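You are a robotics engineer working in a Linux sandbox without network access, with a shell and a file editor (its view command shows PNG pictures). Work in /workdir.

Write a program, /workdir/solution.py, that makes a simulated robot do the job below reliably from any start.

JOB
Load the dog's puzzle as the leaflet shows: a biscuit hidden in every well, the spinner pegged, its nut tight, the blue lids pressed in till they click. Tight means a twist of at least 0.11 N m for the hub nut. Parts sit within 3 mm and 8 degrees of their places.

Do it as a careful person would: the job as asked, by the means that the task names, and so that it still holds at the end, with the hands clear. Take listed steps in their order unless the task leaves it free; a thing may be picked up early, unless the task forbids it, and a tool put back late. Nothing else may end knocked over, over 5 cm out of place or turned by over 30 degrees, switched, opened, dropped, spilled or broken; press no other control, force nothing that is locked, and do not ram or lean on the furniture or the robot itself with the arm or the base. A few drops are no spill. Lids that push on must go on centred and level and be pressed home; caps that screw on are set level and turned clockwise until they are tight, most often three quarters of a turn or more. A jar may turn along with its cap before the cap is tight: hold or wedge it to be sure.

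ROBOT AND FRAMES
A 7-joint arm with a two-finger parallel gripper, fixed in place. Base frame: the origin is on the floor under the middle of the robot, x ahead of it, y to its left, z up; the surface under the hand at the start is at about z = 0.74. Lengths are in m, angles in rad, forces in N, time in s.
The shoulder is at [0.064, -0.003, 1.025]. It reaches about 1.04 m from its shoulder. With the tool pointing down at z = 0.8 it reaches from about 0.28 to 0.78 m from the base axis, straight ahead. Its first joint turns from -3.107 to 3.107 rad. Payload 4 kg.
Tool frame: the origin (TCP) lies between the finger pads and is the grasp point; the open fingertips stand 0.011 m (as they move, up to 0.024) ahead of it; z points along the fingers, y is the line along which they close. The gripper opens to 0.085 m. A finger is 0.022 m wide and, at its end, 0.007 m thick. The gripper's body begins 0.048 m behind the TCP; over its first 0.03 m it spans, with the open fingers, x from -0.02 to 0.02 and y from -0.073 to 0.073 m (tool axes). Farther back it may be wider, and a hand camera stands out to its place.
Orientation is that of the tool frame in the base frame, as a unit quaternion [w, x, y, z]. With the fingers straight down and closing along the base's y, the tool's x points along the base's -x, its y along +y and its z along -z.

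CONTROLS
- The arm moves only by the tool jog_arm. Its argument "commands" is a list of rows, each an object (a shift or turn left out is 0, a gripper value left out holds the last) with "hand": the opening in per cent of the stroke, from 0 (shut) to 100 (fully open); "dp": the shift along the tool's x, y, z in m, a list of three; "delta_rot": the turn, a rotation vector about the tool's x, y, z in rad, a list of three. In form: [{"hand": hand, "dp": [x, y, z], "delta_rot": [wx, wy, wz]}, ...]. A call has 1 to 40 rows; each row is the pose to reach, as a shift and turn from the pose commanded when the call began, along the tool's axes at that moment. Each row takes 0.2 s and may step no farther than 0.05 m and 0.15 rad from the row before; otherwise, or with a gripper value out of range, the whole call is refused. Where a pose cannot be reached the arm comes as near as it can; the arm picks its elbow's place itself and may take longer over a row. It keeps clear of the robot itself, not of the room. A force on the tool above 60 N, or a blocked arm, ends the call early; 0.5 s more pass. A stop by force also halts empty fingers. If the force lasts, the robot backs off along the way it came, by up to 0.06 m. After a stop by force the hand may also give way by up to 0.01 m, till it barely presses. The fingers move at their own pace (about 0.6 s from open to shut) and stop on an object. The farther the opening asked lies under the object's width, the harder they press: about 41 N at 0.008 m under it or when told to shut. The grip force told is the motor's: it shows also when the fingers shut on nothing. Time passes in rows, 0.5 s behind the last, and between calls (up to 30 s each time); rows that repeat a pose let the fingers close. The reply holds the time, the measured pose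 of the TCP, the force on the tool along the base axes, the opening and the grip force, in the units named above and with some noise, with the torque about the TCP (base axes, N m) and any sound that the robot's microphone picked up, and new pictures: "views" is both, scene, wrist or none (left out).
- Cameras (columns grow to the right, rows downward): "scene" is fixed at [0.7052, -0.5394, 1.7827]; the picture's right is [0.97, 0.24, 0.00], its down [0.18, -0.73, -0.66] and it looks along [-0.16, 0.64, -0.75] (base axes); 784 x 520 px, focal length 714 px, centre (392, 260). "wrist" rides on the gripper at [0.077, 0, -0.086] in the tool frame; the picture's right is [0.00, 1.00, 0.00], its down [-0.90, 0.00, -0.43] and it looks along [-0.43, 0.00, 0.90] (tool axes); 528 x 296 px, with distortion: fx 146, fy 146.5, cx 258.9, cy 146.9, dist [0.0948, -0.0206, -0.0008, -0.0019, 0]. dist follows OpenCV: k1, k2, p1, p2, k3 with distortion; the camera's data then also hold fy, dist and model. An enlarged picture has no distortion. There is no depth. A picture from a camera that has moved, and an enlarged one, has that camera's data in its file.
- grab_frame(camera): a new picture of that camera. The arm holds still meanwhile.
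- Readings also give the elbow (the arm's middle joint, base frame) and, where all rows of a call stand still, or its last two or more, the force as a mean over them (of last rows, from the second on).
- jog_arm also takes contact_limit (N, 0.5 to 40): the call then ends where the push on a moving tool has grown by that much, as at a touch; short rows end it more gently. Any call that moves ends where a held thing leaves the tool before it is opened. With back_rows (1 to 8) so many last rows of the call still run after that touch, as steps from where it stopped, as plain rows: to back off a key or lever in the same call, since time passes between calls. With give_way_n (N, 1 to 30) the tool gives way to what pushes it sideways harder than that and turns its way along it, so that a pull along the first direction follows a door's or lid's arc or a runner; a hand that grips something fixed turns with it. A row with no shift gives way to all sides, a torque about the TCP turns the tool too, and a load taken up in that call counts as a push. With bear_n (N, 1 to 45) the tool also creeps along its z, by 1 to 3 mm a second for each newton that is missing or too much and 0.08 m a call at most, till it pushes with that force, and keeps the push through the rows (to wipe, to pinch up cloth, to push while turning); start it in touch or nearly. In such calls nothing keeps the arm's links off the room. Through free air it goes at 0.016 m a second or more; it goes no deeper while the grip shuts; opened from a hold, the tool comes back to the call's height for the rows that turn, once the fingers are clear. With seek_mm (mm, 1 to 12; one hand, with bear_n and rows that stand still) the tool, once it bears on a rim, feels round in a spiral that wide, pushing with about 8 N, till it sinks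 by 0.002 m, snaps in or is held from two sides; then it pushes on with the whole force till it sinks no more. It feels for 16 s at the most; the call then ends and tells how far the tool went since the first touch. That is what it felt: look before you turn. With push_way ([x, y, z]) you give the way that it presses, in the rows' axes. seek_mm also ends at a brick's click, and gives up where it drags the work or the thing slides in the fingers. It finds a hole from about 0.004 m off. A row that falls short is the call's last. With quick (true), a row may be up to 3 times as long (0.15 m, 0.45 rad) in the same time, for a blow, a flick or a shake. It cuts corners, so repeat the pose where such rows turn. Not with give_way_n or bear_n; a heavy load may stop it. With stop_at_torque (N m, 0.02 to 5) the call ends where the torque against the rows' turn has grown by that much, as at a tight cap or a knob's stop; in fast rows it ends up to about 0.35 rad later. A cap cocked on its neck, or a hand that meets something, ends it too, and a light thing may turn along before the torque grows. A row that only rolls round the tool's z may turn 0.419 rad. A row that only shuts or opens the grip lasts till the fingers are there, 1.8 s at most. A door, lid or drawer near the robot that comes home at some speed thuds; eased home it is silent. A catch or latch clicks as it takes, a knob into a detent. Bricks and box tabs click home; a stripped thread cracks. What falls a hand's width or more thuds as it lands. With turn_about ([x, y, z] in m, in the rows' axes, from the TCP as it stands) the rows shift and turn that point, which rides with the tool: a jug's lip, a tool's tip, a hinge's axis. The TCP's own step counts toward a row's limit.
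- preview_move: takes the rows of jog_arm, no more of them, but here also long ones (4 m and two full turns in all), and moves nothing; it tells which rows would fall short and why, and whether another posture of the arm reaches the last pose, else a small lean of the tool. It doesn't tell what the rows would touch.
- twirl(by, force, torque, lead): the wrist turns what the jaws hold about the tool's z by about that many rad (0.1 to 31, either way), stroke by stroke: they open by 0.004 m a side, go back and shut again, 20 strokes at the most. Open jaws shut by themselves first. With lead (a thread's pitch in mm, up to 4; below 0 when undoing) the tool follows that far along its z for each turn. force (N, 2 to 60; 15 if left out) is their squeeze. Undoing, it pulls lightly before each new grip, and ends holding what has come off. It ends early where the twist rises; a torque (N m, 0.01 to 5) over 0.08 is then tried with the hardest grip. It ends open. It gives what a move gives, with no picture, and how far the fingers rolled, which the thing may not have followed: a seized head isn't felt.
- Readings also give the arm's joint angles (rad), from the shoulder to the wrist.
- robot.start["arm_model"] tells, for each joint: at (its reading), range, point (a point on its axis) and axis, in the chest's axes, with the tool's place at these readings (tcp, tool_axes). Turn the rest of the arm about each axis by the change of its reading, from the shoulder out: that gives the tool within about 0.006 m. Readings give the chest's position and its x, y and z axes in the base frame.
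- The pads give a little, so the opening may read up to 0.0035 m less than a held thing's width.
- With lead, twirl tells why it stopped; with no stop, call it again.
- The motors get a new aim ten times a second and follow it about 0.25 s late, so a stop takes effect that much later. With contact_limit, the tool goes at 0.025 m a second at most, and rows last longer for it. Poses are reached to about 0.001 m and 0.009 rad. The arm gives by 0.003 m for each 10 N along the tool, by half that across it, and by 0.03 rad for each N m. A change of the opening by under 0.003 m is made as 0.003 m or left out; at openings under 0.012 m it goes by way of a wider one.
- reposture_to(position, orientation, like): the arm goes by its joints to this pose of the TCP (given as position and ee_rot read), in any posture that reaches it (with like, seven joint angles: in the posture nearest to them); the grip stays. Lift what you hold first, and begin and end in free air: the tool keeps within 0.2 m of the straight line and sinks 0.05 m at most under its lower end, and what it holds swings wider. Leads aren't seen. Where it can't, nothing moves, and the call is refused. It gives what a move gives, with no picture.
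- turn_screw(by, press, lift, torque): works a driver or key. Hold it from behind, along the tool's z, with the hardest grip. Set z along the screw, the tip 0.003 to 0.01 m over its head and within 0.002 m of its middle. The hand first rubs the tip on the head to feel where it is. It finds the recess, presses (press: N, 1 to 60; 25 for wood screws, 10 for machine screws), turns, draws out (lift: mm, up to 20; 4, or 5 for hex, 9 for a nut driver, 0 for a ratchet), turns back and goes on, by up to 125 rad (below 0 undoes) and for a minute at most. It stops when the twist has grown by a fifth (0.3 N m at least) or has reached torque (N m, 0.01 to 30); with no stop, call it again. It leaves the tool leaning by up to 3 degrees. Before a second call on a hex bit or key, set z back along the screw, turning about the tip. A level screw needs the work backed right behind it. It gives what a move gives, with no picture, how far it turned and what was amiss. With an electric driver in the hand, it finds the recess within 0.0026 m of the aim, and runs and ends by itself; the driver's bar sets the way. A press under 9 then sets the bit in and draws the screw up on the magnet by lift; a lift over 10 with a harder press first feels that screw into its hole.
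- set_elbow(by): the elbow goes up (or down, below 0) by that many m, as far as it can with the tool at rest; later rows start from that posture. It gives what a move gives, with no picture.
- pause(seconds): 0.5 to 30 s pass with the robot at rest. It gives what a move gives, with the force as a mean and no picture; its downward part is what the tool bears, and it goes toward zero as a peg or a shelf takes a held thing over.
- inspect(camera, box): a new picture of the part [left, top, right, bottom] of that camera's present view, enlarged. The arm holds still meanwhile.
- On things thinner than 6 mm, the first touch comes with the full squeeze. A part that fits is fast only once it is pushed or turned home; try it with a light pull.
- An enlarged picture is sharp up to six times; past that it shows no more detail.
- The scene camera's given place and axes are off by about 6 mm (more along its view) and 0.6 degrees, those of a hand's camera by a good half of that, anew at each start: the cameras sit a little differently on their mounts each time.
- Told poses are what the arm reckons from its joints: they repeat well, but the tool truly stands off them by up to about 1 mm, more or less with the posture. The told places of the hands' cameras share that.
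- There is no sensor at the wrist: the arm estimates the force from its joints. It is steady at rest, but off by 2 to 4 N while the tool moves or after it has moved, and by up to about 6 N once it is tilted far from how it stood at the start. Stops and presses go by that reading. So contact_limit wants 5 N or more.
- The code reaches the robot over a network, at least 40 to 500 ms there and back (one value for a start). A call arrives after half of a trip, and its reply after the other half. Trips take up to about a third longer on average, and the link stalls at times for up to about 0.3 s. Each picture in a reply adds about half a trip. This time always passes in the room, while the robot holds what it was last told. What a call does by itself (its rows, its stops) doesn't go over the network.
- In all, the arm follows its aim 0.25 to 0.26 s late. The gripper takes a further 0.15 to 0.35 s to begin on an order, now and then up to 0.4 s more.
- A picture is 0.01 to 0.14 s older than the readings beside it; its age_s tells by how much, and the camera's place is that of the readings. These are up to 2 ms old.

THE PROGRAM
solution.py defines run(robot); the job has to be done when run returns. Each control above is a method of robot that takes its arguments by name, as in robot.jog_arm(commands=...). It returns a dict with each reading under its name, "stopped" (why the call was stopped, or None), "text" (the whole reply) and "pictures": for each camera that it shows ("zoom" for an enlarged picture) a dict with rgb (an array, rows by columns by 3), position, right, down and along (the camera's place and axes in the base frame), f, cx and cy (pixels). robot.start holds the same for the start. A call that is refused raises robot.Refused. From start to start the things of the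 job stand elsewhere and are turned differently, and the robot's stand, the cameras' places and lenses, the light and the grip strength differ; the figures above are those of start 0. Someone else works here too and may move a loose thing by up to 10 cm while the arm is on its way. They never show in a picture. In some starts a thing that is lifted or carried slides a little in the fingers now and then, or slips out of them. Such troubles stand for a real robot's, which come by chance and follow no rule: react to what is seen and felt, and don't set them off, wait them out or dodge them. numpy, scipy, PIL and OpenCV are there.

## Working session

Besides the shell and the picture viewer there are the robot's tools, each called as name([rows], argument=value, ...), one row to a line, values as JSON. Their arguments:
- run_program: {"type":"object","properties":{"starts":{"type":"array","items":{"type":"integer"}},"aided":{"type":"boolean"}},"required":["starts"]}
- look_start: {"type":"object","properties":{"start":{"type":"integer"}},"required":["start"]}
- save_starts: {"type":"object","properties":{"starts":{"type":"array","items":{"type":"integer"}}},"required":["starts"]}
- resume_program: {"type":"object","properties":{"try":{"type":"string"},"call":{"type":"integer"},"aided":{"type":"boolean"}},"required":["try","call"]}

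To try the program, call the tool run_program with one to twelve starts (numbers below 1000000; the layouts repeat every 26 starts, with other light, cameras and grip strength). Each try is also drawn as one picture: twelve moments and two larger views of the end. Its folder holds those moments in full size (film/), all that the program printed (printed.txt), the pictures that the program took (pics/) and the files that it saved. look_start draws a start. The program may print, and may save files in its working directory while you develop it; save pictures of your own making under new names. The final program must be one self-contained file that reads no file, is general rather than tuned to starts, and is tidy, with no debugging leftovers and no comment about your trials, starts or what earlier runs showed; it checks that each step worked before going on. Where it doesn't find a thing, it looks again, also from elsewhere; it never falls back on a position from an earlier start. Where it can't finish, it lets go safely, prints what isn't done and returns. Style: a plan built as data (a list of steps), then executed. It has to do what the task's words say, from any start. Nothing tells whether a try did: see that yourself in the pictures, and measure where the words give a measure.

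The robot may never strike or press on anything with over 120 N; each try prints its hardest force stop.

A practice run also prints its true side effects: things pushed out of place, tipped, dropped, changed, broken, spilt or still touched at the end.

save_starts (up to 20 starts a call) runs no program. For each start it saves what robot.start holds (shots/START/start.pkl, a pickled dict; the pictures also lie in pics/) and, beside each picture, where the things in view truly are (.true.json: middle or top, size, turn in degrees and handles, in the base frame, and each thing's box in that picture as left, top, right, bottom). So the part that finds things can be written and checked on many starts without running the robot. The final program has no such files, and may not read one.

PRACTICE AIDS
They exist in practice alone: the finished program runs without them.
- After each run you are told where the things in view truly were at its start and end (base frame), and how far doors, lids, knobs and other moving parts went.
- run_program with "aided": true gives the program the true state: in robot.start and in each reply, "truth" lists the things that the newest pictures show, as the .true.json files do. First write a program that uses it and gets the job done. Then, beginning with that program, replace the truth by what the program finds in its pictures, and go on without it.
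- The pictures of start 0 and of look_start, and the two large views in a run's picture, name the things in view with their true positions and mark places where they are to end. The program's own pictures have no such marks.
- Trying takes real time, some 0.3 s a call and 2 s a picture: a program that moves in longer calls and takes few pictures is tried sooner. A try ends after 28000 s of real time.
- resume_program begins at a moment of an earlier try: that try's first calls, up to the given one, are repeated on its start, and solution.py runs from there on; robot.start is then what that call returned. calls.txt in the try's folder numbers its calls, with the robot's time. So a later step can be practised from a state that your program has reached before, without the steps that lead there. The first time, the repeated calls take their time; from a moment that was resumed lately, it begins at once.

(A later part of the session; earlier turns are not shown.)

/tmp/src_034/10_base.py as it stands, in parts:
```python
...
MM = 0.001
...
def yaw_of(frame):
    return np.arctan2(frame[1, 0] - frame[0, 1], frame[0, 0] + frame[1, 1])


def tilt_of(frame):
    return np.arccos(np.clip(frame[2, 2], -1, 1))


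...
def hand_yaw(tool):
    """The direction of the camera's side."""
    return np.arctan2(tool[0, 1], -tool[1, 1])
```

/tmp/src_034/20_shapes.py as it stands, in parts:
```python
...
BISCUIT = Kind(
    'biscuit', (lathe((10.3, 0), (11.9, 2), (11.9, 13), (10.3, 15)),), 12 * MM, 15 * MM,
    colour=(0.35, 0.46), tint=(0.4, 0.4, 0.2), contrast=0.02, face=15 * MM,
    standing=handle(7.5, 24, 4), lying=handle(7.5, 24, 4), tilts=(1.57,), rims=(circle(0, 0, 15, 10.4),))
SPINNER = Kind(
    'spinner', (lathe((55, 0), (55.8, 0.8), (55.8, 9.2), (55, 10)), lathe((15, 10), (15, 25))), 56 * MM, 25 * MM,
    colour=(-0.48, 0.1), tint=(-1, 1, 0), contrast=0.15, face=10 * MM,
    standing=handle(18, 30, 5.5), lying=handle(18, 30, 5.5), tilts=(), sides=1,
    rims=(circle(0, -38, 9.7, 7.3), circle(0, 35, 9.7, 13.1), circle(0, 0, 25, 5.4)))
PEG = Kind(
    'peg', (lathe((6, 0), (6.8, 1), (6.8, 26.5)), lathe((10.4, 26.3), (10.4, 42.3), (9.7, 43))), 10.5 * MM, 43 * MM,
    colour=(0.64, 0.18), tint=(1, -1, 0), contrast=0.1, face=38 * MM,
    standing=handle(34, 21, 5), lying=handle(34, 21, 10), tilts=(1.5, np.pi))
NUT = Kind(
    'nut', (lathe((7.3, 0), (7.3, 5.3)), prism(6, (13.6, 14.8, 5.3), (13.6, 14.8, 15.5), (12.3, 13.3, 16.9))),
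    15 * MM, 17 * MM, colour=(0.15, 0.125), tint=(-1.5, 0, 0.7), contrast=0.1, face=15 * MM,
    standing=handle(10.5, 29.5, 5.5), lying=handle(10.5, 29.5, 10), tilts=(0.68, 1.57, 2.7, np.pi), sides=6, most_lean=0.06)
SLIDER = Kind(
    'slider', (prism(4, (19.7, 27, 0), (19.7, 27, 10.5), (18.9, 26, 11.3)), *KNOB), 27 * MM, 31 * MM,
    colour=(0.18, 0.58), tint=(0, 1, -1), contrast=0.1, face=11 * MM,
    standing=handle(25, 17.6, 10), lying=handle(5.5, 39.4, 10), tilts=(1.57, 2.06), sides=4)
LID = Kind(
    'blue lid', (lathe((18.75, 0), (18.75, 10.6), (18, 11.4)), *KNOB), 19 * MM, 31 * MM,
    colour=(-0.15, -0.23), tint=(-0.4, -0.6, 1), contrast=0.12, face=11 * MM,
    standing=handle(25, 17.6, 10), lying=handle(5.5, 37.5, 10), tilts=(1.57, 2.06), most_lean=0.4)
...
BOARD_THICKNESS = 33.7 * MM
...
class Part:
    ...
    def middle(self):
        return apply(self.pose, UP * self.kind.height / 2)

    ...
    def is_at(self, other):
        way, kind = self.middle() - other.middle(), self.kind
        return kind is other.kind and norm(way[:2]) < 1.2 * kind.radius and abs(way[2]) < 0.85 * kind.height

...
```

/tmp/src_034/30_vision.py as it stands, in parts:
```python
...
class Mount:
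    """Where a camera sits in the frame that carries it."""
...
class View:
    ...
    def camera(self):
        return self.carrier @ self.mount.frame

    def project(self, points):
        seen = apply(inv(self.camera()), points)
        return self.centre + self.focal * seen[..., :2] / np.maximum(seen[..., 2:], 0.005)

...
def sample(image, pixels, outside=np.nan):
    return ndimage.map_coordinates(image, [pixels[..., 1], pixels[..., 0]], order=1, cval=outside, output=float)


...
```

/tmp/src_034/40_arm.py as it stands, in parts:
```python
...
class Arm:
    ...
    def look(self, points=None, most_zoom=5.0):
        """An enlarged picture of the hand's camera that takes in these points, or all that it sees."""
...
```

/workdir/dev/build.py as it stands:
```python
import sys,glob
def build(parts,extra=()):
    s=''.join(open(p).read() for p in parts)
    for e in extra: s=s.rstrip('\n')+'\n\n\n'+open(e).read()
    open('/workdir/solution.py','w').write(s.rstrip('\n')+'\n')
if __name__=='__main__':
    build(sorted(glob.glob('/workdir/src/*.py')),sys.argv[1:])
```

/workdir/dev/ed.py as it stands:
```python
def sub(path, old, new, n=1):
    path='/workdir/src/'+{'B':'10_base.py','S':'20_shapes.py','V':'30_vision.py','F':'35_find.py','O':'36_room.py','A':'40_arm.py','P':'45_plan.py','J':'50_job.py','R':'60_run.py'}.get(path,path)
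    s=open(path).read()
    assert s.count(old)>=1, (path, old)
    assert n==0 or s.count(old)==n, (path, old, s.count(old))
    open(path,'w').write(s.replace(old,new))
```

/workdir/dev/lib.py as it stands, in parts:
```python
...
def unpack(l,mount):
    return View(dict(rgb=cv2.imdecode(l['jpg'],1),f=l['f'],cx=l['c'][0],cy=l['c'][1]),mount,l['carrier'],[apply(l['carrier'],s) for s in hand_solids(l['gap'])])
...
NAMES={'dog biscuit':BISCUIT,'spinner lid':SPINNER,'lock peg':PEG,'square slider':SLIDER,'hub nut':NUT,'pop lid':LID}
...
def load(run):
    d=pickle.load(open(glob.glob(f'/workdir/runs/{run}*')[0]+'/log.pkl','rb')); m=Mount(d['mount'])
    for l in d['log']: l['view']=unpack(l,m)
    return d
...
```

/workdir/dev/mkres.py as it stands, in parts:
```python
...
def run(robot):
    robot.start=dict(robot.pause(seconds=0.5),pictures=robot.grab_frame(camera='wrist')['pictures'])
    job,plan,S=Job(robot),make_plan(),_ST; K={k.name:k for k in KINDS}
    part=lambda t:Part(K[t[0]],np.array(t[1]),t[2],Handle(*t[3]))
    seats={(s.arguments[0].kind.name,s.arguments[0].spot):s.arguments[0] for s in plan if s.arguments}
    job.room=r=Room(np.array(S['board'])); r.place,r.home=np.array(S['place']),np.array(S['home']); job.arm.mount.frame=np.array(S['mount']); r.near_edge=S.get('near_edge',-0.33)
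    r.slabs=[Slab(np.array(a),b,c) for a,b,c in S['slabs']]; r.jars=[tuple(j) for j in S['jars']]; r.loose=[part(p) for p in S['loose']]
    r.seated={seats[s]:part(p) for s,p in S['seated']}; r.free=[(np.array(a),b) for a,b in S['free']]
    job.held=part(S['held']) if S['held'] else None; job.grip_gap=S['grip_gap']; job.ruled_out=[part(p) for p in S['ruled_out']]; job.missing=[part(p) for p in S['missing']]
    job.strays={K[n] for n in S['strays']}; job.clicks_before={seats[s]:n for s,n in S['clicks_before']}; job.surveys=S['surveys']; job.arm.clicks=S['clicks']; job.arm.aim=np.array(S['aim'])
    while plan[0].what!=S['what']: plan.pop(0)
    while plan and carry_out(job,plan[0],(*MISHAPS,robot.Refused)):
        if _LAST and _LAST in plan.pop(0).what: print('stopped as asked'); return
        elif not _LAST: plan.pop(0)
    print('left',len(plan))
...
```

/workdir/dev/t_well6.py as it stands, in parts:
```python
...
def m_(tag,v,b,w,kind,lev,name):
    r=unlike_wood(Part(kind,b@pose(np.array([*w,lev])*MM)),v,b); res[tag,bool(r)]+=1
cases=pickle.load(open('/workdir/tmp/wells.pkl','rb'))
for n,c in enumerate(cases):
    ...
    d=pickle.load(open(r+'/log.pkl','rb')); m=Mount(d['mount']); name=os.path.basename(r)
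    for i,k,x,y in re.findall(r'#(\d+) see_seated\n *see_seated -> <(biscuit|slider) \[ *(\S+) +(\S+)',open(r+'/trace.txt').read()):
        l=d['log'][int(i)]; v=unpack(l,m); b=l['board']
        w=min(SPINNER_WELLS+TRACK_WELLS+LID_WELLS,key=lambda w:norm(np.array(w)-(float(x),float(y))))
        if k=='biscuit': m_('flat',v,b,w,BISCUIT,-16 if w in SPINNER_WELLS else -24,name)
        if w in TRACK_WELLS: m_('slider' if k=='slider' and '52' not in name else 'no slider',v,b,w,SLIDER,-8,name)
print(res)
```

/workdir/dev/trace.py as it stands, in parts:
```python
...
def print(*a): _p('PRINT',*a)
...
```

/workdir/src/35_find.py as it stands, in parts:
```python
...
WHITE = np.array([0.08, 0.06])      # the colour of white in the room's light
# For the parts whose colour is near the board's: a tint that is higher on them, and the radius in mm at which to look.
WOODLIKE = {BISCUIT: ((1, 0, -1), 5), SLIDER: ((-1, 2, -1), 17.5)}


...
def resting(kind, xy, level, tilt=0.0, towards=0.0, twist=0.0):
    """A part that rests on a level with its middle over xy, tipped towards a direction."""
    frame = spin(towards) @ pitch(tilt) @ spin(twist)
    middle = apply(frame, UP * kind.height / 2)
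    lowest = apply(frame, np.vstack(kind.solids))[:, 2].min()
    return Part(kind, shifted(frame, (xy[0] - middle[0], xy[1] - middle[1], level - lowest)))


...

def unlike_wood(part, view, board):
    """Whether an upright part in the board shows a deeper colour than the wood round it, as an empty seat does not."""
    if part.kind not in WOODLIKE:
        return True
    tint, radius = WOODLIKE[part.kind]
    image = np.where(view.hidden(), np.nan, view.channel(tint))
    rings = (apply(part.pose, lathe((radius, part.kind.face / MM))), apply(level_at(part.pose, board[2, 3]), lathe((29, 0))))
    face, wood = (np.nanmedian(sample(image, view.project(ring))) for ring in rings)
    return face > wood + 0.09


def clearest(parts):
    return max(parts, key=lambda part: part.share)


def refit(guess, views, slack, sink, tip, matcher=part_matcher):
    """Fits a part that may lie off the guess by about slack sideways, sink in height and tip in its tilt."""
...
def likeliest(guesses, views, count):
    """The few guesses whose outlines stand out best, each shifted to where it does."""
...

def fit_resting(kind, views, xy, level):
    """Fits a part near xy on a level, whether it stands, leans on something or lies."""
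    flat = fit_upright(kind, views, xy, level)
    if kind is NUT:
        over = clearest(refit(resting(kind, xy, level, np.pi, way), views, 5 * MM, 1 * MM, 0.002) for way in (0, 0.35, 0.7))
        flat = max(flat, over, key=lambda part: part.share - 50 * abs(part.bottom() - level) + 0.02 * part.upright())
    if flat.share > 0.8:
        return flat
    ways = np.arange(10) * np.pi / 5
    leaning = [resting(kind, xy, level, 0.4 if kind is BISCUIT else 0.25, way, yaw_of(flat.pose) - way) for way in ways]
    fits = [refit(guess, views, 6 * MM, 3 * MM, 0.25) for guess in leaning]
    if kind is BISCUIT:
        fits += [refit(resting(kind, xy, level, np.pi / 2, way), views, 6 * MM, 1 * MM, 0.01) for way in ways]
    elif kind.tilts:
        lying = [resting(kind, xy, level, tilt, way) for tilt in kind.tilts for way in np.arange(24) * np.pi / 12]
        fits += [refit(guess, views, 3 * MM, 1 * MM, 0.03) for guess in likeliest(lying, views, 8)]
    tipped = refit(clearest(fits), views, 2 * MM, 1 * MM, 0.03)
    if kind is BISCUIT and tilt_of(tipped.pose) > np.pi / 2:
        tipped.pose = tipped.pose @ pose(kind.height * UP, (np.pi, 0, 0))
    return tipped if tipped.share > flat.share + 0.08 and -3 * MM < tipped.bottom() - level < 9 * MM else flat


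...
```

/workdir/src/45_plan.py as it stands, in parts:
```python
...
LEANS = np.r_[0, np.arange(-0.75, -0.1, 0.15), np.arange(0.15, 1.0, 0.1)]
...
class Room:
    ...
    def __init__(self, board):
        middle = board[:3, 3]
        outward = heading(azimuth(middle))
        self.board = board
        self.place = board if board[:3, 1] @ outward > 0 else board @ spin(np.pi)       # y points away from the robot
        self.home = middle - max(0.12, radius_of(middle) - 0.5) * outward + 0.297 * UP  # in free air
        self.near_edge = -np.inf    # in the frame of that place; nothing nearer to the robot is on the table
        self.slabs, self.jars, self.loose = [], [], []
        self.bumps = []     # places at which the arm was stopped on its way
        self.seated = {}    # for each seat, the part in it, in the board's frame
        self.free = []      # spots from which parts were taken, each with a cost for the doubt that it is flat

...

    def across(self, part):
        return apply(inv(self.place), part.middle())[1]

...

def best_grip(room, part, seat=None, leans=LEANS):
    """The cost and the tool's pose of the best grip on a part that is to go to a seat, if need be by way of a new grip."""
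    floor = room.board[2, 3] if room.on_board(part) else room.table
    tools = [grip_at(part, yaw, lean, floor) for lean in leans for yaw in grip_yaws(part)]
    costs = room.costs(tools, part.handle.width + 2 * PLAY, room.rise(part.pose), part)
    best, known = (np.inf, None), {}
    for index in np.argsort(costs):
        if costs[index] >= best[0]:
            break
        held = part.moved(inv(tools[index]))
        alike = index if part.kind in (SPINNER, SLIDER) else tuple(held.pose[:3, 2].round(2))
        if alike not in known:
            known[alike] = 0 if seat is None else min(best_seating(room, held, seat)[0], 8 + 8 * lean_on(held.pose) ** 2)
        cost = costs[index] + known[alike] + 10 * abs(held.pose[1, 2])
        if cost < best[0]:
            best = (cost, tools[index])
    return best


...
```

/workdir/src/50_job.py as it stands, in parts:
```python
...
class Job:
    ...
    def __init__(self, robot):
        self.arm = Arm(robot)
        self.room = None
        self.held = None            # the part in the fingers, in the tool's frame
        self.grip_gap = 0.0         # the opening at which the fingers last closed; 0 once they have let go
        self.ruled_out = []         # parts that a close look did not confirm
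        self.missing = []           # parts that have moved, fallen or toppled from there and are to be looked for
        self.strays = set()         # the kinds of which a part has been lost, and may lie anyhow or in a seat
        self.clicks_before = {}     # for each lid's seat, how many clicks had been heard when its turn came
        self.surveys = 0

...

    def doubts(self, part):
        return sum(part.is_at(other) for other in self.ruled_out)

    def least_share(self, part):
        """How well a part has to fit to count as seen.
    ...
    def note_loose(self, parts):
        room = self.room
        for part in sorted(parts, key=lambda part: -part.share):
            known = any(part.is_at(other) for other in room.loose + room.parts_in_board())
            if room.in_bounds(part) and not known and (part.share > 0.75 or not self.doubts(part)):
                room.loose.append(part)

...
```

View /workdir/tmp/m.png

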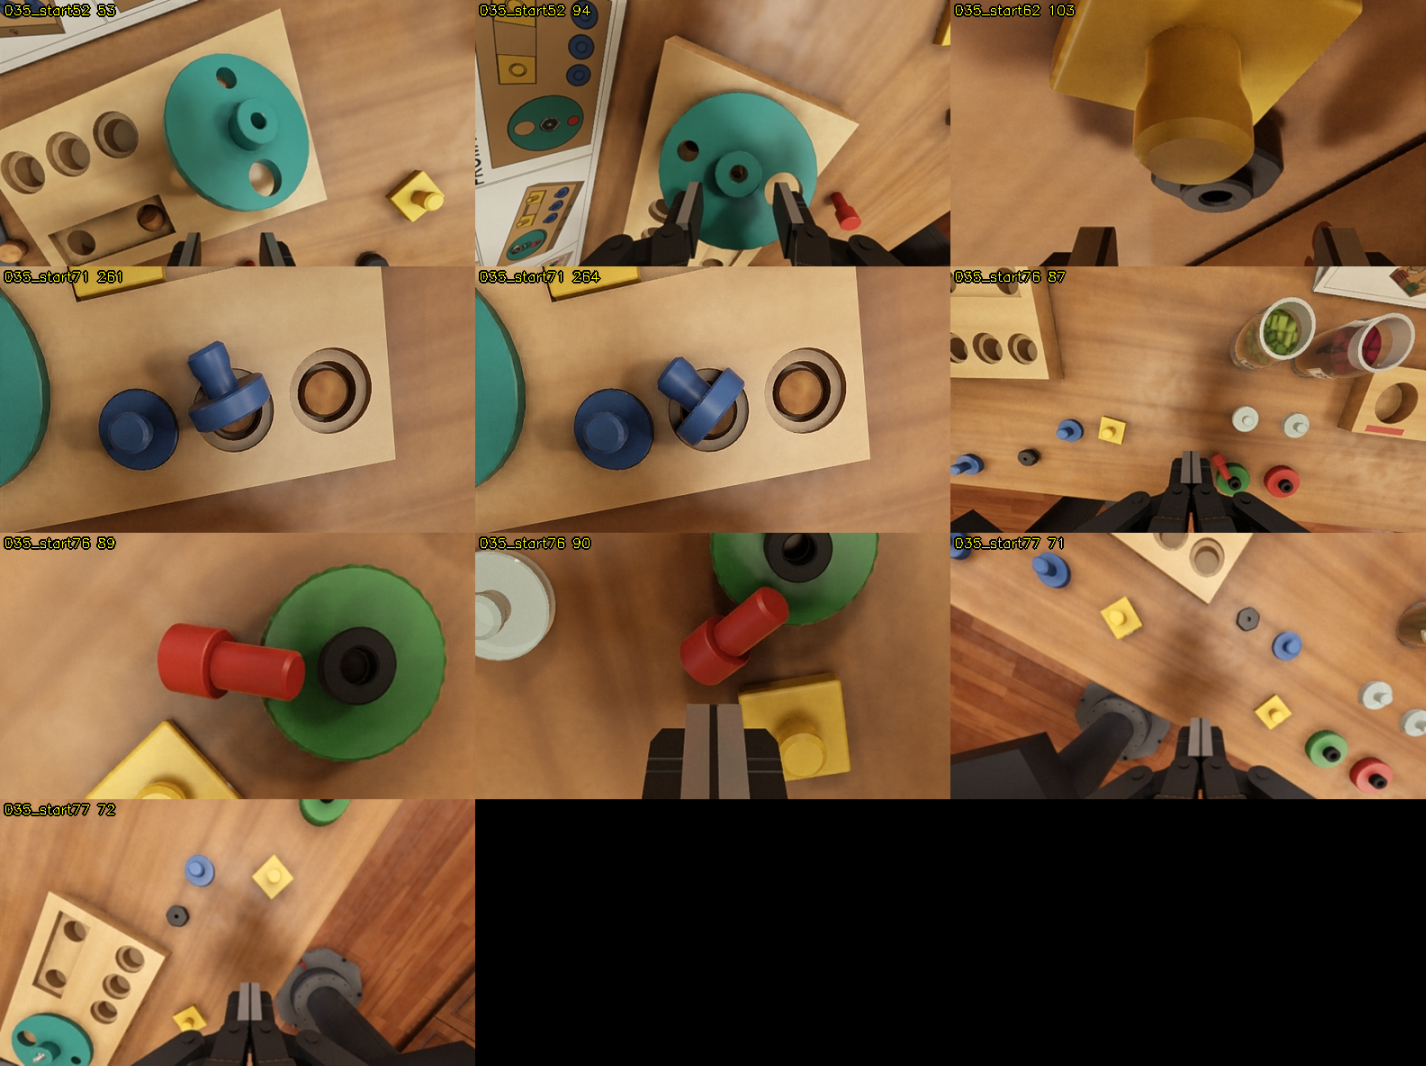

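View /workdir/runs/035_start77/film.png

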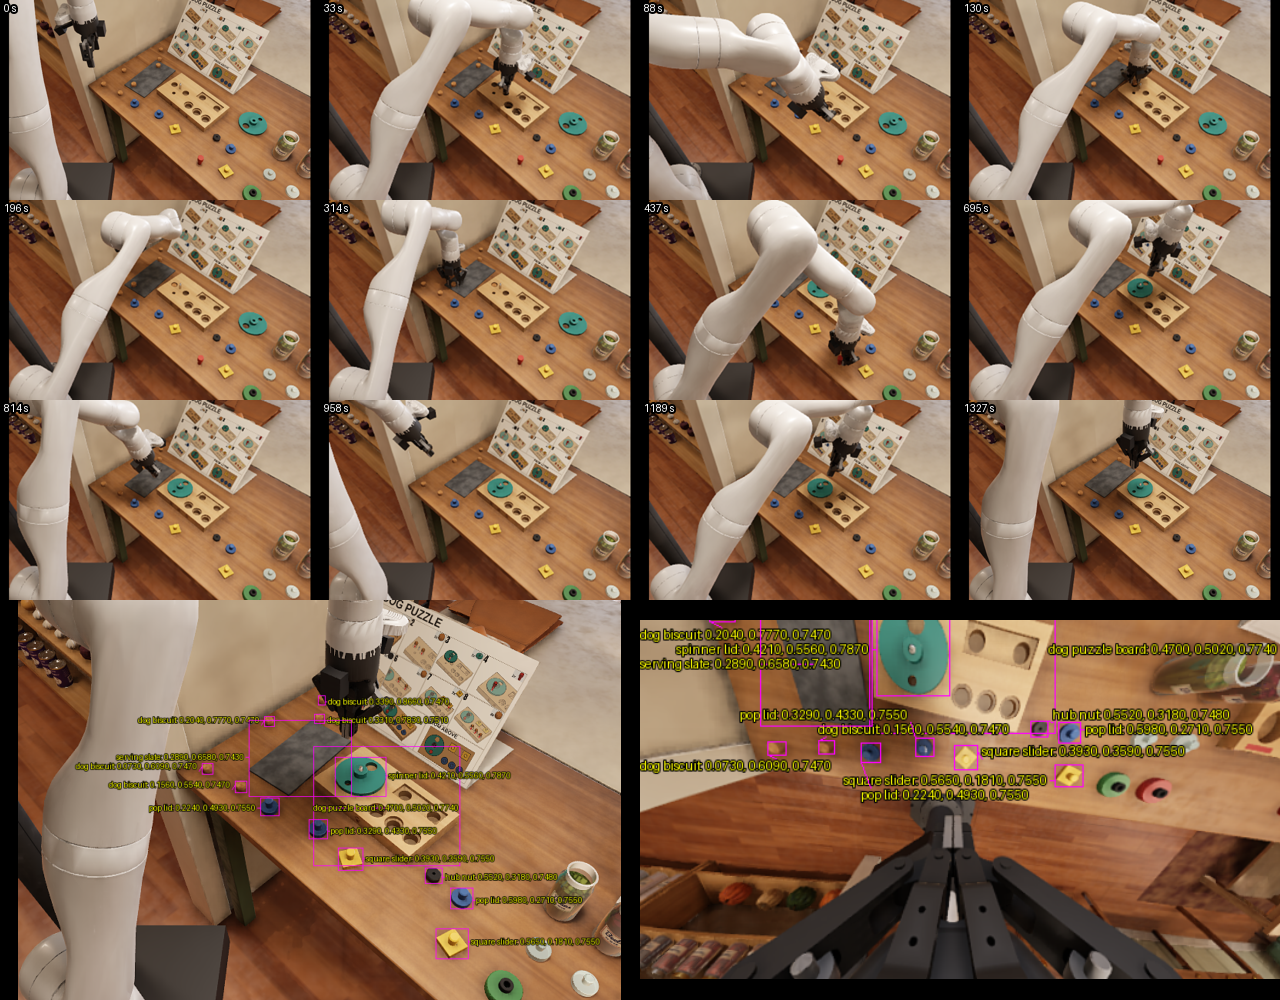

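```bash
cd /workdir; python - <<'EOF'
exec(open('dev/ed.py').read())
sub('F','''# For the parts whose colour is near the board's: a tint that is higher on them, and the radius in mm at which to look.
WOODLIKE = {BISCUIT: ((1, 0, -1), 5), SLIDER: ((-1, 2, -1), 17.5)}
''','''# For the parts whose seats have their outline: a tint that is higher on them than on wood, and a radius on them in mm.
FILLINGS = {BISCUIT: ((1, 0, -1), 5), SLIDER: ((-1, 2, -1), 17.5), LID: ((-1, 0, 1), 15.5)}
''')
sub('F','''def unlike_wood(part, view, board):
    """Whether an upright part in the board shows a deeper colour than the wood round it, as an empty seat does not."""
    if part.kind not in WOODLIKE:
        return True
    tint, radius = WOODLIKE[part.kind]
''','''def fills_seat(part, view, board):
    """Whether an upright part in the board stands out from the wood beside it all round, as an empty seat does not."""
    if part.kind not in FILLINGS:
        return True
    tint, radius = FILLINGS[part.kind]
''')
sub('F','''    face, wood = (np.nanmedian(sample(image, view.project(ring))) for ring in rings)
    return face > wood + 0.09''','''    face, wood = (sample(image, view.project(ring)) for ring in rings)
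    return np.nanpercentile(face, 20) > np.nanmedian(wood) + 0.08''')
sub('J','unlike_wood','fills_seat',2)
EOF
cd dev; sed -i 's/unlike_wood/fills_seat/; s/03\[34\]_/03[345]_/; s/(biscuit|slider)/(biscuit|slider|blue lid)/' t_well6.py; python - <<'EOF'
s=open('/workdir/dev/t_well6.py').read()
s=s.replace("        if k=='biscuit'","        if k=='blue lid': m_('lid'+name[-2:],v,b,w,LID,-8,name); continue\n        if k=='biscuit'").replace("'52' not in name","name!='034_start52'")
open('/workdir/dev/t_well6.py','w').write(s)
EOF
python t_well6.py; grep -h 'see_seated -> <blue' /workdir/runs/0[12]*/trace.txt /workdir/runs/03[0-4]*/trace.txt | cut -c1-140 | head -20
```

```text
Counter({('flat', True): 155, ('slider', True): 64, ('no slider', False): 52, ('empty', False): 34, ('lid71', True): 14, ('edge', True): 10, ('flat', False): 1, ('lid71', False): 1})
  see_seated -> <blue lid [ 18.2 -39.3  -7.8] [-0.4 -0.1  0. ] 0.83>
  see_seated -> <blue lid [ 65.4 -39.2  -6.8] [-0.6  0.1  0. ] 0.94>
  see_seated -> <blue lid [ 18.6 -37.9  -4.7] [ 0.  -0.1 -0. ] 0.97> true-est [-1.7 -1.8 -2.4] tilt 0
  see_seated -> <blue lid [ 18.1 -40.1  -3.3] [-0.  0. -0.] 1.00> true-est [ 0.  -0.1 -3.7] tilt 0
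  see_seated -> <blue lid [ 18.1 -40.1  -3.1] [-0.  0. -0.] 1.00> true-est [-0.3 -0.1 -4. ] tilt 0
  see_seated -> <blue lid [ 18.1 -40.2  -3.3] [-0.  0. -0.] 1.00> true-est [-0.3  0.1 -3.8] tilt 0
  see_seated -> <blue lid [ 18.2 -40.1  -3.5] [-0.  0. -0.] 1.00> true-est [-0.2 -0.1 -3.6] tilt 0
  see_seated -> <blue lid [ 18.1 -40.2  -3.2] [-0.  0. -0.] 1.00> true-est [-0.6  0.1 -3.9] tilt 0
  see_seated -> <blue lid [ 18.1 -40.1  -3.1] [-0.  0. -0.] 1.00> true-est [-0.4 -0.3 -4. ] tilt 0
  see_seated -> <blue lid [ 18.1 -40.1  -3.3] [-0.  0. -0.] 1.00> true-est [-0.4 -0.4 -3.8] tilt 0
```

```bash
cd /workdir; python - <<'EOF'
exec(open('dev/ed.py').read())
sub('F','LID: ((-1, 0, 1), 15.5)','LID: ((-0.2, 0, 0.2), 15.5)')
EOF
cd dev; python - <<'EOF'
s=open('/workdir/dev/t_well6.py').read()
s=s.replace("res[tag,bool(r)]+=1","res[tag,bool(r)]+=1\n    if tag=='flat' and not r: print(name,w,v.camera()[:3,3]-b[:3,3])").replace("for r in sorted(glob.glob('/workdir/runs/03[345]_*')):","for r in sorted(glob.glob('/workdir/runs/03[345]_*')+glob.glob('/workdir/runs/02[0-7]_*')):").replace("'lid'+name[-2:]","'lid'+name[:3]")
open('/workdir/dev/t_well6.py','w').write(s)
EOF
python t_well6.py; sed -n 1,40p t_tipped.py
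```

```text
020_start33 (25.5, 40) [ 0.1184 -0.0141  0.163 ]
020_start35 (25.5, 40) [ 0.1206 -0.0073  0.1627]
033_start15 (25.5, 40) [0.1005 0.0648 0.1666]
Counter({('flat', True): 233, ('slider', True): 95, ('no slider', False): 74, ('empty', False): 34, ('lid035', False): 15, ('edge', True): 10, ('flat', False): 3, ('slider', False): 2})
exec(open('lib.py').read())
cases=pickle.load(open('/workdir/tmp/tipped.pkl','rb')); rng=np.random.default_rng(0); tot=[0,0]
for c in cases:
    m=Mount(c['mount']); vs=[unpack(l,m) for l in c['L']]; t=c['t']; k=NAMES[t['name']]; P=np.array(t['centre']); room=Room(c['L'][0]['board']); t0=time.time()
    if c['tag']=='search_near':
        f=[p for p in find_parts(k,vs,Grid(P,0.07,2*MM),room.table,room.big_solids(),True) if norm(p.middle()-P)<0.04]
    else:
        f=[fit_resting(k,vs[:1],P[:2]+12*MM*heading(a)[:2],room.table) for a in (0,2.1,4.2)]
    ok=[norm(p.middle()-P)<0.004 and abs(np.degrees(tilt_of(p.pose))-t['tilt'])<15 or k is BISCUIT and norm(p.middle()-P)<0.004 for p in f]
    tot[0]+=any(ok) if c['tag']=='search_near' else np.mean(ok); tot[1]+=1
    print(c['run'],c['i'],c['tag'],k.name,t['tilt'],[f"{'OK' if o else 'BAD'} {p.share:.2f} {norm(p.middle()-P)*1000:.0f}" for p,o in zip(f,ok)],f'{time.time()-t0:.1f}s')
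print(tot)
```

```bash
cd /workdir/dev; sed -i "s/if tag=='flat' and not r/if tag=='slider' and not r/" t_well6.py; python t_well6.py | head -3; grep -H 'see_seated -> <slider' /workdir/runs/02*/trace.txt | awk '{if($0 !~ /tilt 0/) print}' | cut -c1-170 | head
```

```text
021_start7 (104.5, 40) [ 0.0557 -0.1002  0.198 ]
021_start8 (104.5, 40) [ 0.1045 -0.0424  0.1942]
Counter({('flat', True): 233, ('slider', True): 95, ('no slider', False): 74, ('empty', False): 34, ('lid035', False): 15, ('edge', True): 10, ('flat', False): 3, ('slider', False): 2})
```

```bash
cd /workdir; for r in 021_start7 021_start8; do grep -n -E 'slider' runs/$r/trace.txt | grep -E 'see_seated|HOOK|place' | cut -c1-170; done
```

```text
533:place slider@(25.5, 40) t=1713 call=715
543:  PRINT HOOK drops the slider over the table
548:place slider@(25.5, 40) t=1753 call=731
581:  see_seated -> <slider [25.2 39.8 -8.5] [ 0.3 -0.7 90.5] 0.98> true-est [0.9 0.5 0.9] tilt 0
582:place slider@(104.5, 40) t=1845 call=776
586:  see_seated -> <slider [104.8  39.9  -4.1] [-0.  0. 90.] 0.73> true-est [-11.2  79.2  -3.4] tilt 0
422:place slider@(25.5, 40) t=1289 call=547
432:  PRINT HOOK drops the slider over the board
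436:place slider@(25.5, 40) t=1320 call=562
469:  see_seated -> <slider [25.2 39.7 -7.7] [-0.  -0.   0.3] 0.97> true-est [0.  0.6 0.2] tilt 0
470:place slider@(104.5, 40) t=1411 call=610
474:  see_seated -> <slider [104.8  39.6  -4.5] [ 0. -0.  0.] 0.73> true-est [-59.9  52.4  -3. ] tilt 0
```

```bash
cd /workdir; python - <<'EOF'
exec(open('dev/ed.py').read())
sub('F','''    leaning = [resting(kind, xy, level, 0.4 if kind is BISCUIT else 0.25, way, yaw_of(flat.pose) - way) for way in ways]
''','''    leaning = [resting(kind, xy, level, tilt, way, yaw_of(flat.pose) - way) for way in ways
               for tilt in {BISCUIT: [0.4], SPINNER: [0.25, 0.55]}.get(kind, [0.25])]
''')
sub('F','''    elif kind.tilts:
        lying = [resting(kind, xy, level, tilt, way) for tilt in kind.tilts for way in np.arange(24) * np.pi / 12]
        fits += [refit(guess, views, 3 * MM, 1 * MM, 0.03) for guess in likeliest(lying, views, 8)]
''','''    elif kind.tilts:
        for tilts, tip in ((kind.tilts, 0.03), ((0.75, 1.15, 1.9, 2.3, 2.7), 0.2)):     # on the level, or else propped up
            if tip < 0.1 or max(flat.share, clearest(fits).share) < 0.65:
                lying = [resting(kind, xy, level, tilt, way) for tilt in tilts for way in np.arange(24) * np.pi / 12]
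                fits += [refit(guess, views, 3 * MM, 1 * MM, tip) for guess in likeliest(lying, views, 8)]
''')
sub('P','''def best_grip(room, part, seat=None, leans=LEANS):
    """The cost and the tool's pose of the best grip on a part that is to go to a seat, if need be by way of a new grip."""
''','''def best_grip(room, part, seat=None, leans=LEANS):
    """The cost and the tool's pose of the best grip on a part that is to go to a seat, if need be by way of a new grip.

    After each failure with this part another side is preferred.
    """
''')
sub('P','''    best, known = (np.inf, None), {}
    for index in np.argsort(costs):''','''    if room.doubts(part):
        costs += [2 - 2 * np.cos(hand_yaw(tool) - 2.4 * len(room.ruled_out)) for tool in tools]
    best, known = (np.inf, None), {}
    for index in np.argsort(costs):''')
sub('P','''        self.seated = {} ''','''        self.ruled_out = []     # parts that a close look did not confirm
        self.seated = {} ''')
sub('P','''    def across(self, part):''','''    def doubts(self, part):
        return sum(part.is_at(other) for other in self.ruled_out)

    def across(self, part):''')
sub('J','''        self.ruled_out = []         # parts that a close look did not confirm
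''','')
sub('J','''    def doubts(self, part):
        return sum(part.is_at(other) for other in self.ruled_out)

''','')
s=open('src/50_job.py').read()
s=s.replace('self.doubts(','self.room.doubts(').replace('self.ruled_out','self.room.ruled_out')
open('src/50_job.py','w').write(s)
EOF
grep -n 'room.doubts\|room.ruled_out' src/50_job.py; sed -i 's/job.ruled_out/job.room.ruled_out/g' dev/trace.py dev/mkres.py dev/mkexp.py
cd dev; cat > /tmp/v.py <<'EOF'
exec(open('/workdir/dev/lib.py').read())
for r,idx,k,xy,lev in (('035_start52',(94,),SPINNER,(0.612,0.337),None),('035_start52',(53,),SPINNER,(0.612,0.337),None),('035_start76',(89,),PEG,(0.7,-0.02),0),('035_start76',(89,90),PEG,(0.7,-0.025),0),('035_start71',(261,),LID,(0.637,0.318),-0.008),('035_start71',(261,264),LID,(0.637,0.318),0.0)):
    d=pickle.load(open(f'/workdir/runs/{r}/log.pkl','rb')); m=Mount(d['mount']); vs=[unpack(d['log'][i],m) for i in idx]; b=d['log'][idx[0]]['board']
    level=b[2,3]-BOARD_THICKNESS if lev==0 and k is PEG else b[2,3]+(lev or 0); t0=time.time()
    p=fit_resting(k,vs,xy,level); ts=d['log'][idx[-1]]['truth']; ts=ts['things'] if isinstance(ts,dict) else ts
    t=min([t for t in ts if NAMES.get(t['name']) is k],key=lambda t:norm(t['centre']-p.middle()))
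    print(r,idx,round(p.share,2),(t['centre']-p.middle())*1000,np.degrees(tilt_of(p.pose)).round(),t['tilt'],round(time.time()-t0,1))
EOF
python /tmp/v.py; python t_tipped.py | tail -1
```

```text
174:            if room.in_bounds(part) and not known and (part.share > 0.75 or not self.room.doubts(part)):
228:        if not any(part.kind is kind and self.room.doubts(part) < 2 for part in room.loose):
232:            self.room.ruled_out.clear()
235:                   + 20 * self.room.doubts(part) - 30 * room.on_board(part))
246:        if part.share > 0.55 and not self.room.doubts(part):
248:        self.room.ruled_out.append(part)
254:        if self.room.doubts(part) and part.share > 0.7:      # it has been seen well there a second time
302:        self.room.ruled_out.append(part)
035_start52 (94,) 0.98 [0.235  0.4018 1.3432] 33.0 32 0.3
035_start52 (53,) 0.75 [0.1562 0.4449 1.2813] 32.0 32 0.4
035_start76 (89,) 1.0 [ 1.3557  0.7054 -1.3817] 123.0 121 0.5
035_start76 (89, 90) 0.68 [ 0.1865 37.1145  2.9872] 0.0 121 0.5
035_start71 (261,) 0.59 [0.154  1.9475 2.0309] 101.0 80 0.7
035_start71 (261, 264) 0.4 [ -8.4605   7.0833 -15.2507] 27.0 0 1.4
[np.float64(29.333333333333332), 33]
```

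```bash
cd /workdir; python - <<'EOF'
exec(open('dev/ed.py').read())
sub('F','''        for tilts, tip in ((kind.tilts, 0.03), ((0.75, 1.15, 1.9, 2.3, 2.7), 0.2)):     # on the level, or else propped up
            if tip < 0.1 or max(flat.share, clearest(fits).share) < 0.65:
                lying = [resting(kind, xy, level, tilt, way) for tilt in tilts for way in np.arange(24) * np.pi / 12]
                fits += [refit(guess, views, 3 * MM, 1 * MM, tip) for guess in likeliest(lying, views, 8)]
''','''        fits += fit_lying(kind, views, xy, level, kind.tilts, 0.03)
        best = clearest(fits).share
        if best < 0.8:
            fits += [fit for fit in fit_lying(kind, views, xy, level, PROPPED, 0.2) if fit.share > max(0.65, best + 0.12)]
''')
sub('F','''def fit_resting(''','''def fit_lying(kind, views, xy, level, tilts, tip):
    guesses = [resting(kind, xy, level, tilt, way) for tilt in tilts for way in np.arange(24) * np.pi / 12]
    return [refit(guess, views, 3 * MM, 1 * MM, tip) for guess in likeliest(guesses, views, 8)]


def fit_resting(''')
sub('F','''# For the parts whose seats''','''PROPPED = (0.75, 1.15, 1.9, 2.3, 2.7)       # tilts to try for a part that is propped up by something
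# For the parts whose seats''')
s=open('src/50_job.py').read()
s=s.replace("(part.share > 0.75 or not self.room.doubts(part))","(part.share > 0.75 or not room.doubts(part))").replace("kind and self.room.doubts(part) < 2","kind and room.doubts(part) < 2").replace("            self.room.ruled_out.clear()","            room.ruled_out.clear()").replace("+ 20 * self.room.doubts(part)","+ 20 * room.doubts(part)")
open('src/50_job.py','w').write(s)
EOF
cd dev; python /tmp/v.py; python t_tipped.py | grep -E 'BAD|^\[|\[\]'
```

```text
035_start52 (94,) 0.98 [0.235  0.4018 1.3432] 33.0 32 0.4
035_start52 (53,) 0.75 [0.1562 0.4449 1.2813] 32.0 32 0.4
035_start76 (89,) 1.0 [ 1.3557  0.7054 -1.3817] 123.0 121 0.6
035_start76 (89, 90) 0.97 [ 1.04    0.6339 -1.4034] 122.0 121 1.1
035_start71 (261,) 0.76 [ 0.0423  1.8597 -1.4518] 84.0 80 0.7
035_start71 (261, 264) 0.29 [-4.7215  1.1694 -9.8219] 88.0 89 1.5
021_start13 77 search_near peg 82 ['BAD 0.78 18', 'OK 0.85 1'] 0.6s
/021_start7 74 search_near peg 82 ['BAD 0.65 6', 'OK 0.74 1'] 1.5s
/021_start7 188 examine nut 90 ['BAD 0.76 0', 'BAD 0.78 1', 'BAD 0.75 1'] 1.7s
/021_start7 207 examine nut 90 ['BAD 0.81 1', 'BAD 0.78 1', 'BAD 0.76 1'] 1.6s
/021_start8 100 search_near nut 148 ['BAD 0.78 6'] 1.9s
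/021_start8 103 examine nut 148 ['BAD 0.51 3', 'BAD 0.22 14', 'BAD 0.52 3'] 1.8s
[np.float64(29.0), 33]
```

```bash
cd /workdir; python - <<'EOF'
exec(open('dev/ed.py').read())
sub('F','''        if best < 0.8:
''','''        if best < 0.8 and kind is not NUT:
''')
EOF
cd dev; python t_tipped.py | grep -E 'BAD|^\[|\[\]'; cd ..; python dev/mkres.py 035_start52 150 'line the spinner'; grep -n -E '^(screw_on|press_in|place peg)' runs/035_start62/trace.txt runs/035_start71/trace.txt runs/035_start76/trace.txt | grep -E 'call=(299|910|306)'
```

```text
021_start13 77 search_near peg 82 ['BAD 0.78 18', 'OK 0.85 1'] 0.6s
/021_start7 74 search_near peg 82 ['BAD 0.65 6', 'OK 0.74 1'] 1.4s
/021_start8 100 search_near nut 148 ['BAD 0.78 6'] 1.3s
/021_start8 103 examine nut 148 ['BAD 0.51 3', 'BAD 0.22 14', 'BAD 0.52 3'] 1.1s
[np.float64(31.0), 33]
resume at call 150 put the spinner on its stud
runs/035_start62/trace.txt:229:screw_on nut@(-72, 0) t=575 call=299
runs/035_start71/trace.txt:678:press_in blue lid@(65, -40) t=1966 call=910
runs/035_start76/trace.txt:213:place peg@(-72, -38) t=547 call=306
```

resume_program(try="035_start52", call=150, aided=true)

```text
start 52: the program ran to its end; ended at 354 s after 68 calls; force stops 0; side effects: none; picture: runs/036_start52/film.png
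truly, at the start (base frame, m): dog puzzle board middle [0.543, 0.39, 0.774], turned 140.0 degrees; dog biscuit middle [0.174, 0.429, 0.747], turned 36.0 degrees; dog biscuit middle [0.412, 0.284, 0.747], turned 138.0 degrees; dog biscuit middle [0.378, 0.496, 0.751], turned -134.0 degrees; dog biscuit middle [0.233, 0.412, 0.747], turned 149.0 degrees; dog biscuit middle [0.251, 0.503, 0.753], turned 18.0 degrees; dog biscuit middle [0.379, 0.635, 0.753], turned 10.0 degrees; dog biscuit middle [0.42, 0.345, 0.747], turned -129.0 degrees; spinner lid middle [0.797, 0.258, 0.752], turned 150.0 degrees; lock peg middle [0.49, 0.253, 0.761], turned -168.0 degrees; square slider middle [0.354, 0.384, 0.755], turned -117.0 degrees; square slider middle [0.649, 0.148, 0.755], turned 168.0 degrees; hub nut middle [0.563, 0.134, 0.748], turned -145.0 degrees; pop lid middle [0.354, 0.252, 0.755], turned -84.0 degrees; pop lid middle [0.264, 0.36, 0.755], turned 42.0 degrees; pop lid middle [0.582, 0.003, 0.755], turned -130.0 degrees
truly, at the end (base frame, m): dog puzzle board middle [0.543, 0.39, 0.774], turned 140.0 degrees; dog biscuit middle [0.412, 0.284, 0.747], turned 138.0 degrees; dog biscuit middle [0.378, 0.496, 0.751], turned -134.0 degrees; dog biscuit middle [0.233, 0.412, 0.747], turned 149.0 degrees; dog biscuit middle [0.497, 0.374, 0.761], turned -42.0 degrees; dog biscuit middle [0.379, 0.635, 0.753], turned 10.0 degrees; spinner lid middle [0.599, 0.344, 0.787], turned 140.0 degrees; lock peg middle [0.49, 0.253, 0.761], turned -168.0 degrees; square slider middle [0.354, 0.384, 0.755], turned -117.0 degrees; square slider middle [0.649, 0.148, 0.755], turned 168.0 degrees; hub nut middle [0.563, 0.134, 0.748], turned -145.0 degrees; pop lid middle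 [0.354, 0.252, 0.755], turned -84.0 degrees; pop lid middle [0.264, 0.36, 0.755], turned 42.0 degrees; pop lid middle [0.582, 0.003, 0.755], turned -130.0 degrees; leaflet middle [0.659, 0.584, 0.873], turned -44.0 degrees; serving slate middle [0.321, 0.543, 0.743], turned -55.0 degrees
PRINT stopped as asked
```

```bash
cd /workdir; python dev/mkres.py 035_start62 299 'screw the nut'
```

```text
resume at call 299 screw the nut on tight
```

resume_program(try="035_start62", call=299, aided=true)

```text
start 62: the program ran to its end; ended at 1861 s after 555 calls; force stops 0; side effects: none; picture: runs/037_start62/film.png
truly, at the start (base frame, m): dog puzzle board middle [0.504, 0.271, 0.774], turned -43.0 degrees; dog biscuit middle [0.361, 0.391, 0.752], turned -139.0 degrees; dog biscuit middle [0.24, 0.51, 0.747], turned -161.0 degrees; dog biscuit middle [0.251, 0.279, 0.747], turned 31.0 degrees; dog biscuit middle [0.483, 0.511, 0.747], turned -56.0 degrees; dog biscuit middle [0.37, 0.583, 0.747], turned -46.0 degrees; dog biscuit middle [0.401, 0.459, 0.753], turned -39.0 degrees; dog biscuit middle [0.149, 0.395, 0.747], turned -163.0 degrees; spinner lid middle [0.783, 0.164, 0.752], turned -7.0 degrees; lock peg middle [0.581, -0.042, 0.761], turned -6.0 degrees; square slider middle [0.41, 0.162, 0.755], turned -126.0 degrees; square slider middle [0.677, -0.033, 0.755], turned -141.0 degrees; hub nut middle [0.468, 0.056, 0.748], turned -140.0 degrees; pop lid middle [0.634, 0.133, 0.755], turned 26.0 degrees; pop lid middle [0.342, 0.205, 0.755], turned -56.0 degrees; pop lid middle [0.595, 0.056, 0.755], turned -87.0 degrees
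truly, at the end (base frame, m): dog puzzle board middle [0.504, 0.271, 0.774], turned -43.0 degrees; dog biscuit middle [0.24, 0.51, 0.747], turned -161.0 degrees; dog biscuit middle [0.251, 0.279, 0.747], turned 31.0 degrees; dog biscuit middle [0.483, 0.511, 0.747], turned -56.0 degrees; dog biscuit middle [0.149, 0.395, 0.747], turned -163.0 degrees; spinner lid middle [0.452, 0.32, 0.787], turned -43.0 degrees; lock peg middle [0.426, 0.292, 0.779], turned 53.0 degrees; square slider middle [0.409, 0.162, 0.756], turned -124.0 degrees; square slider middle [0.677, -0.033, 0.755], turned -141.0 degrees; hub nut middle [0.45, 0.16, 0.748], turned 67.0 degrees; pop lid middle [0.634, 0.133, 0.755], turned 26.0 degrees; pop lid middle [0.342, 0.205, 0.755], turned -56.0 degrees; pop lid middle [0.595, 0.056, 0.755], turned -87.0 degrees; serving slate middle [0.304, 0.445, 0.743], turned -45.0 degrees; green jar lid middle [0.707, -0.113, 0.754], turned 45.0 degrees; glass weight middle [0.785, -0.043, 0.754], turned -45.0 degrees
INT screw the nut on tight: the nut is not where it was seen
PRINT screw the nut on tight: the nut is not where it was seen
PRINT screw the nut on tight: the nut is not where it was seen
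PRINT left 15
```

```bash
cd /workdir; grep -E 'PRINT|adopt|rejected|held \[|set_down' runs/037_start62/trace.txt | cut -c1-150 | head -40; python dev/mkres.py 035_start76 306 'peg the spinner'
```

```text
    rejected <nut [342.4 106.3 756.7] [ 19.7 178.9  -0. ] 0.25> colour True true-est [107.6  53.7  -0.2] tilt 180
PRINT screw the nut on tight: the nut is not where it was seen
    adopt <nut [450.5 159.3 757.1] [  96.9 -151.7   -0. ] 0.70> true-est [-0.5  0.7 -0.6] tilt 180
    rejected <nut [450.9 160.2 756.9] [  98.1 -149.6   -0.5] 0.65> colour False true-est [-0.7 -0.1 -0.4] tilt 180
PRINT screw the nut on tight: the nut is not where it was seen
    rejected <nut [414.7  58.1 753.7] [ 97.9  47.1 -95.7] 0.25> colour True true-est [ 40.6 108.6  -5.5] tilt 180
PRINT screw the nut on tight: the nut is not where it was seen
    adopt <nut [450.5 159.3 757.1] [  11.7 -179.6   -0. ] 0.72> true-est [-0.5  0.7 -0.6] tilt 180
    rejected <nut [450.8 159.8 757.1] [  10.5 -178.8    0.1] 0.67> colour False true-est [-0.7  0.2 -0.6] tilt 180
PRINT screw the nut on tight: the nut is not where it was seen
    rejected <nut [ 707.9 -113.3  748.3] [ -4.5 -28.5  33.6] 0.37> colour True true-est [-253.9  273.9   -7.8] tilt 180
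PRINT screw the nut on tight: the nut is not where it was seen
    rejected <nut [456.2 -35.  744.6] [-15.2  38.2  41.1] 0.30> colour False true-est [-10.3 191.2  -3.1] tilt 180
PRINT screw the nut on tight: the nut is not where it was seen
    rejected <nut [856.1  44.4 739.6] [-0. -0. 29.] 0.25> colour False true-est [-406.1  115.6   -0.1] tilt 180
PRINT screw the nut on tight: the nut is not where it was seen
    adopt <nut [450.5 159.4 757.2] [  12.1 -179.6   -0. ] 0.71> true-est [-0.5  0.6 -0.7] tilt 180
    rejected <nut [450.9 159.8 757.2] [  10.7 -178.6   -0.2] 0.63> colour False true-est [-0.7  0.2 -0.7] tilt 180
PRINT screw the nut on tight: the nut is not where it was seen
    adopt <nut [450.6 159.3 757.2] [  11.8 -179.6   -0. ] 0.71> true-est [-0.6  0.7 -0.7] tilt 180
    rejected <nut [451.  159.9 757.1] [  10.8 -178.3   -0.1] 0.66> colour False true-est [-0.8  0.1 -0.6] tilt 180
PRINT screw the nut on tight: the nut is not where it was seen
    adopt <nut [450.5 159.4 757.2] [  12.2 -179.6   -0. ] 0.73> true-est [-0.5  0.5 -0.7] tilt 180
    rejected <nut [450.8 160.1 756.9] [  10.6 -178.7    0.1] 0.65> colour False true-est [-0.7 -0.1 -0.4] tilt 180
PRINT screw the nut on tight: the nut is not where it was seen
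    adopt <nut [450.6 159.3 757.1] [  11.4 -179.6   -0. ] 0.71> true-est [-0.6  0.7 -0.6] tilt 180
    rejected <nut [450.8 159.7 756.9] [  10.3 -178.8    0.2] 0.67> colour False true-est [-0.7  0.3 -0.4] tilt 180
PRINT screw the nut on tight: the nut is not where it was seen
    adopt <nut [450.6 159.2 756.9] [  11.8 -179.6   -0. ] 0.71> true-est [-0.6  0.8 -0.4] tilt 180
    rejected <nut [450.9 160.  756.9] [  10.4 -178.5   -0. ] 0.64> colour False true-est [-0.7 -0.  -0.4] tilt 180
PRINT screw the nut on tight: the nut is not where it was seen
    adopt <nut [450.5 159.4 757. ] [  11.  -179.7   -0. ] 0.72> true-est [-0.5  0.6 -0.5] tilt 180
    rejected <nut [450.9 159.9 757.2] [  10.4 -178.5    0.2] 0.65> colour False true-est [-0.7  0.1 -0.7] tilt 180
PRINT screw the nut on tight: the nut is not where it was seen
    rejected <nut [ 771.  -174.   739.6] [ 0.  -0.  29.4] 0.27> colour True true-est [-321.   334.    -0.1] tilt 180
PRINT screw the nut on tight: the nut is not where it was seen
    rejected <nut [ 589.5 -142.3  756.8] [ 18.2 179.1   0. ] 0.19> colour False true-est [-139.5  302.3   -0.3] tilt 180
PRINT screw the nut on tight: the nut is not where it was seen
    adopt <nut [450.5 159.3 757.1] [  11.4 -179.6   -0. ] 0.72> true-est [-0.5  0.7 -0.6] tilt 180
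    rejected <nut [451. 160. 757.] [  11.1 -178.2   -0.2] 0.66> colour False true-est [-0.8 -0.  -0.5] tilt 180
resume at call 306 peg the spinner
```

resume_program(try="035_start76", call=306, aided=true)

```text
start 76: the program ran to its end; ended at 792 s after 123 calls; force stops 0; side effects: none; picture: runs/038_start76/film.png
truly, at the start (base frame, m): dog puzzle board middle [0.534, 0.404, 0.774], turned -39.0 degrees; dog biscuit middle [0.434, 0.566, 0.749], turned 147.0 degrees; dog biscuit middle [0.381, 0.612, 0.751], turned 89.0 degrees; dog biscuit middle [0.24, 0.47, 0.753], turned -74.0 degrees; dog biscuit middle [0.356, 0.544, 0.753], turned 76.0 degrees; dog biscuit middle [0.202, 0.549, 0.747], turned 71.0 degrees; dog biscuit middle [0.138, 0.475, 0.747], turned 76.0 degrees; dog biscuit middle [0.272, 0.438, 0.753], turned 142.0 degrees; spinner lid middle [0.7, 0.228, 0.752], turned -87.0 degrees; lock peg middle [0.704, 0.046, 0.761], turned 45.0 degrees; square slider middle [0.598, 0.148, 0.755], turned -55.0 degrees; square slider middle [0.662, 0.009, 0.755], turned 133.0 degrees; hub nut middle [0.449, 0.202, 0.748], turned -67.0 degrees; pop lid middle [0.29, 0.328, 0.755], turned 77.0 degrees; pop lid middle [0.352, 0.259, 0.755], turned 42.0 degrees; pop lid middle [0.542, 0.191, 0.755], turned 6.0 degrees
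truly, at the end (base frame, m): dog puzzle board middle [0.534, 0.404, 0.774], turned -39.0 degrees; dog biscuit middle [0.434, 0.566, 0.749], turned 147.0 degrees; dog biscuit middle [0.381, 0.612, 0.751], turned 89.0 degrees; dog biscuit middle [0.356, 0.544, 0.753], turned 76.0 degrees; dog biscuit middle [0.138, 0.475, 0.747], turned 76.0 degrees; dog biscuit middle [0.272, 0.438, 0.753], turned 142.0 degrees; spinner lid middle [0.478, 0.448, 0.787], turned -38.0 degrees; lock peg middle [0.454, 0.419, 0.779], turned 37.0 degrees; square slider middle [0.598, 0.148, 0.755], turned -55.0 degrees; square slider middle [0.662, 0.009, 0.755], turned 133.0 degrees; hub nut middle [0.449, 0.202, 0.748], turned -67.0 degrees; pop lid middle [0.29, 0.328, 0.755], turned 77.0 degrees; pop lid middle [0.352, 0.259, 0.755], turned 42.0 degrees; pop lid middle [0.542, 0.191, 0.755], turned 6.0 degrees; serving slate middle [0.304, 0.516, 0.743], turned -45.0 degrees; leaflet middle [0.676, 0.601, 0.873], turned -48.0 degrees
PRINT peg the spinner: the peg was dragged away from where it could not be gripped
PRINT peg the spinner: the peg was dragged away from where it could not be gripped
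PRINT stopped as asked
```

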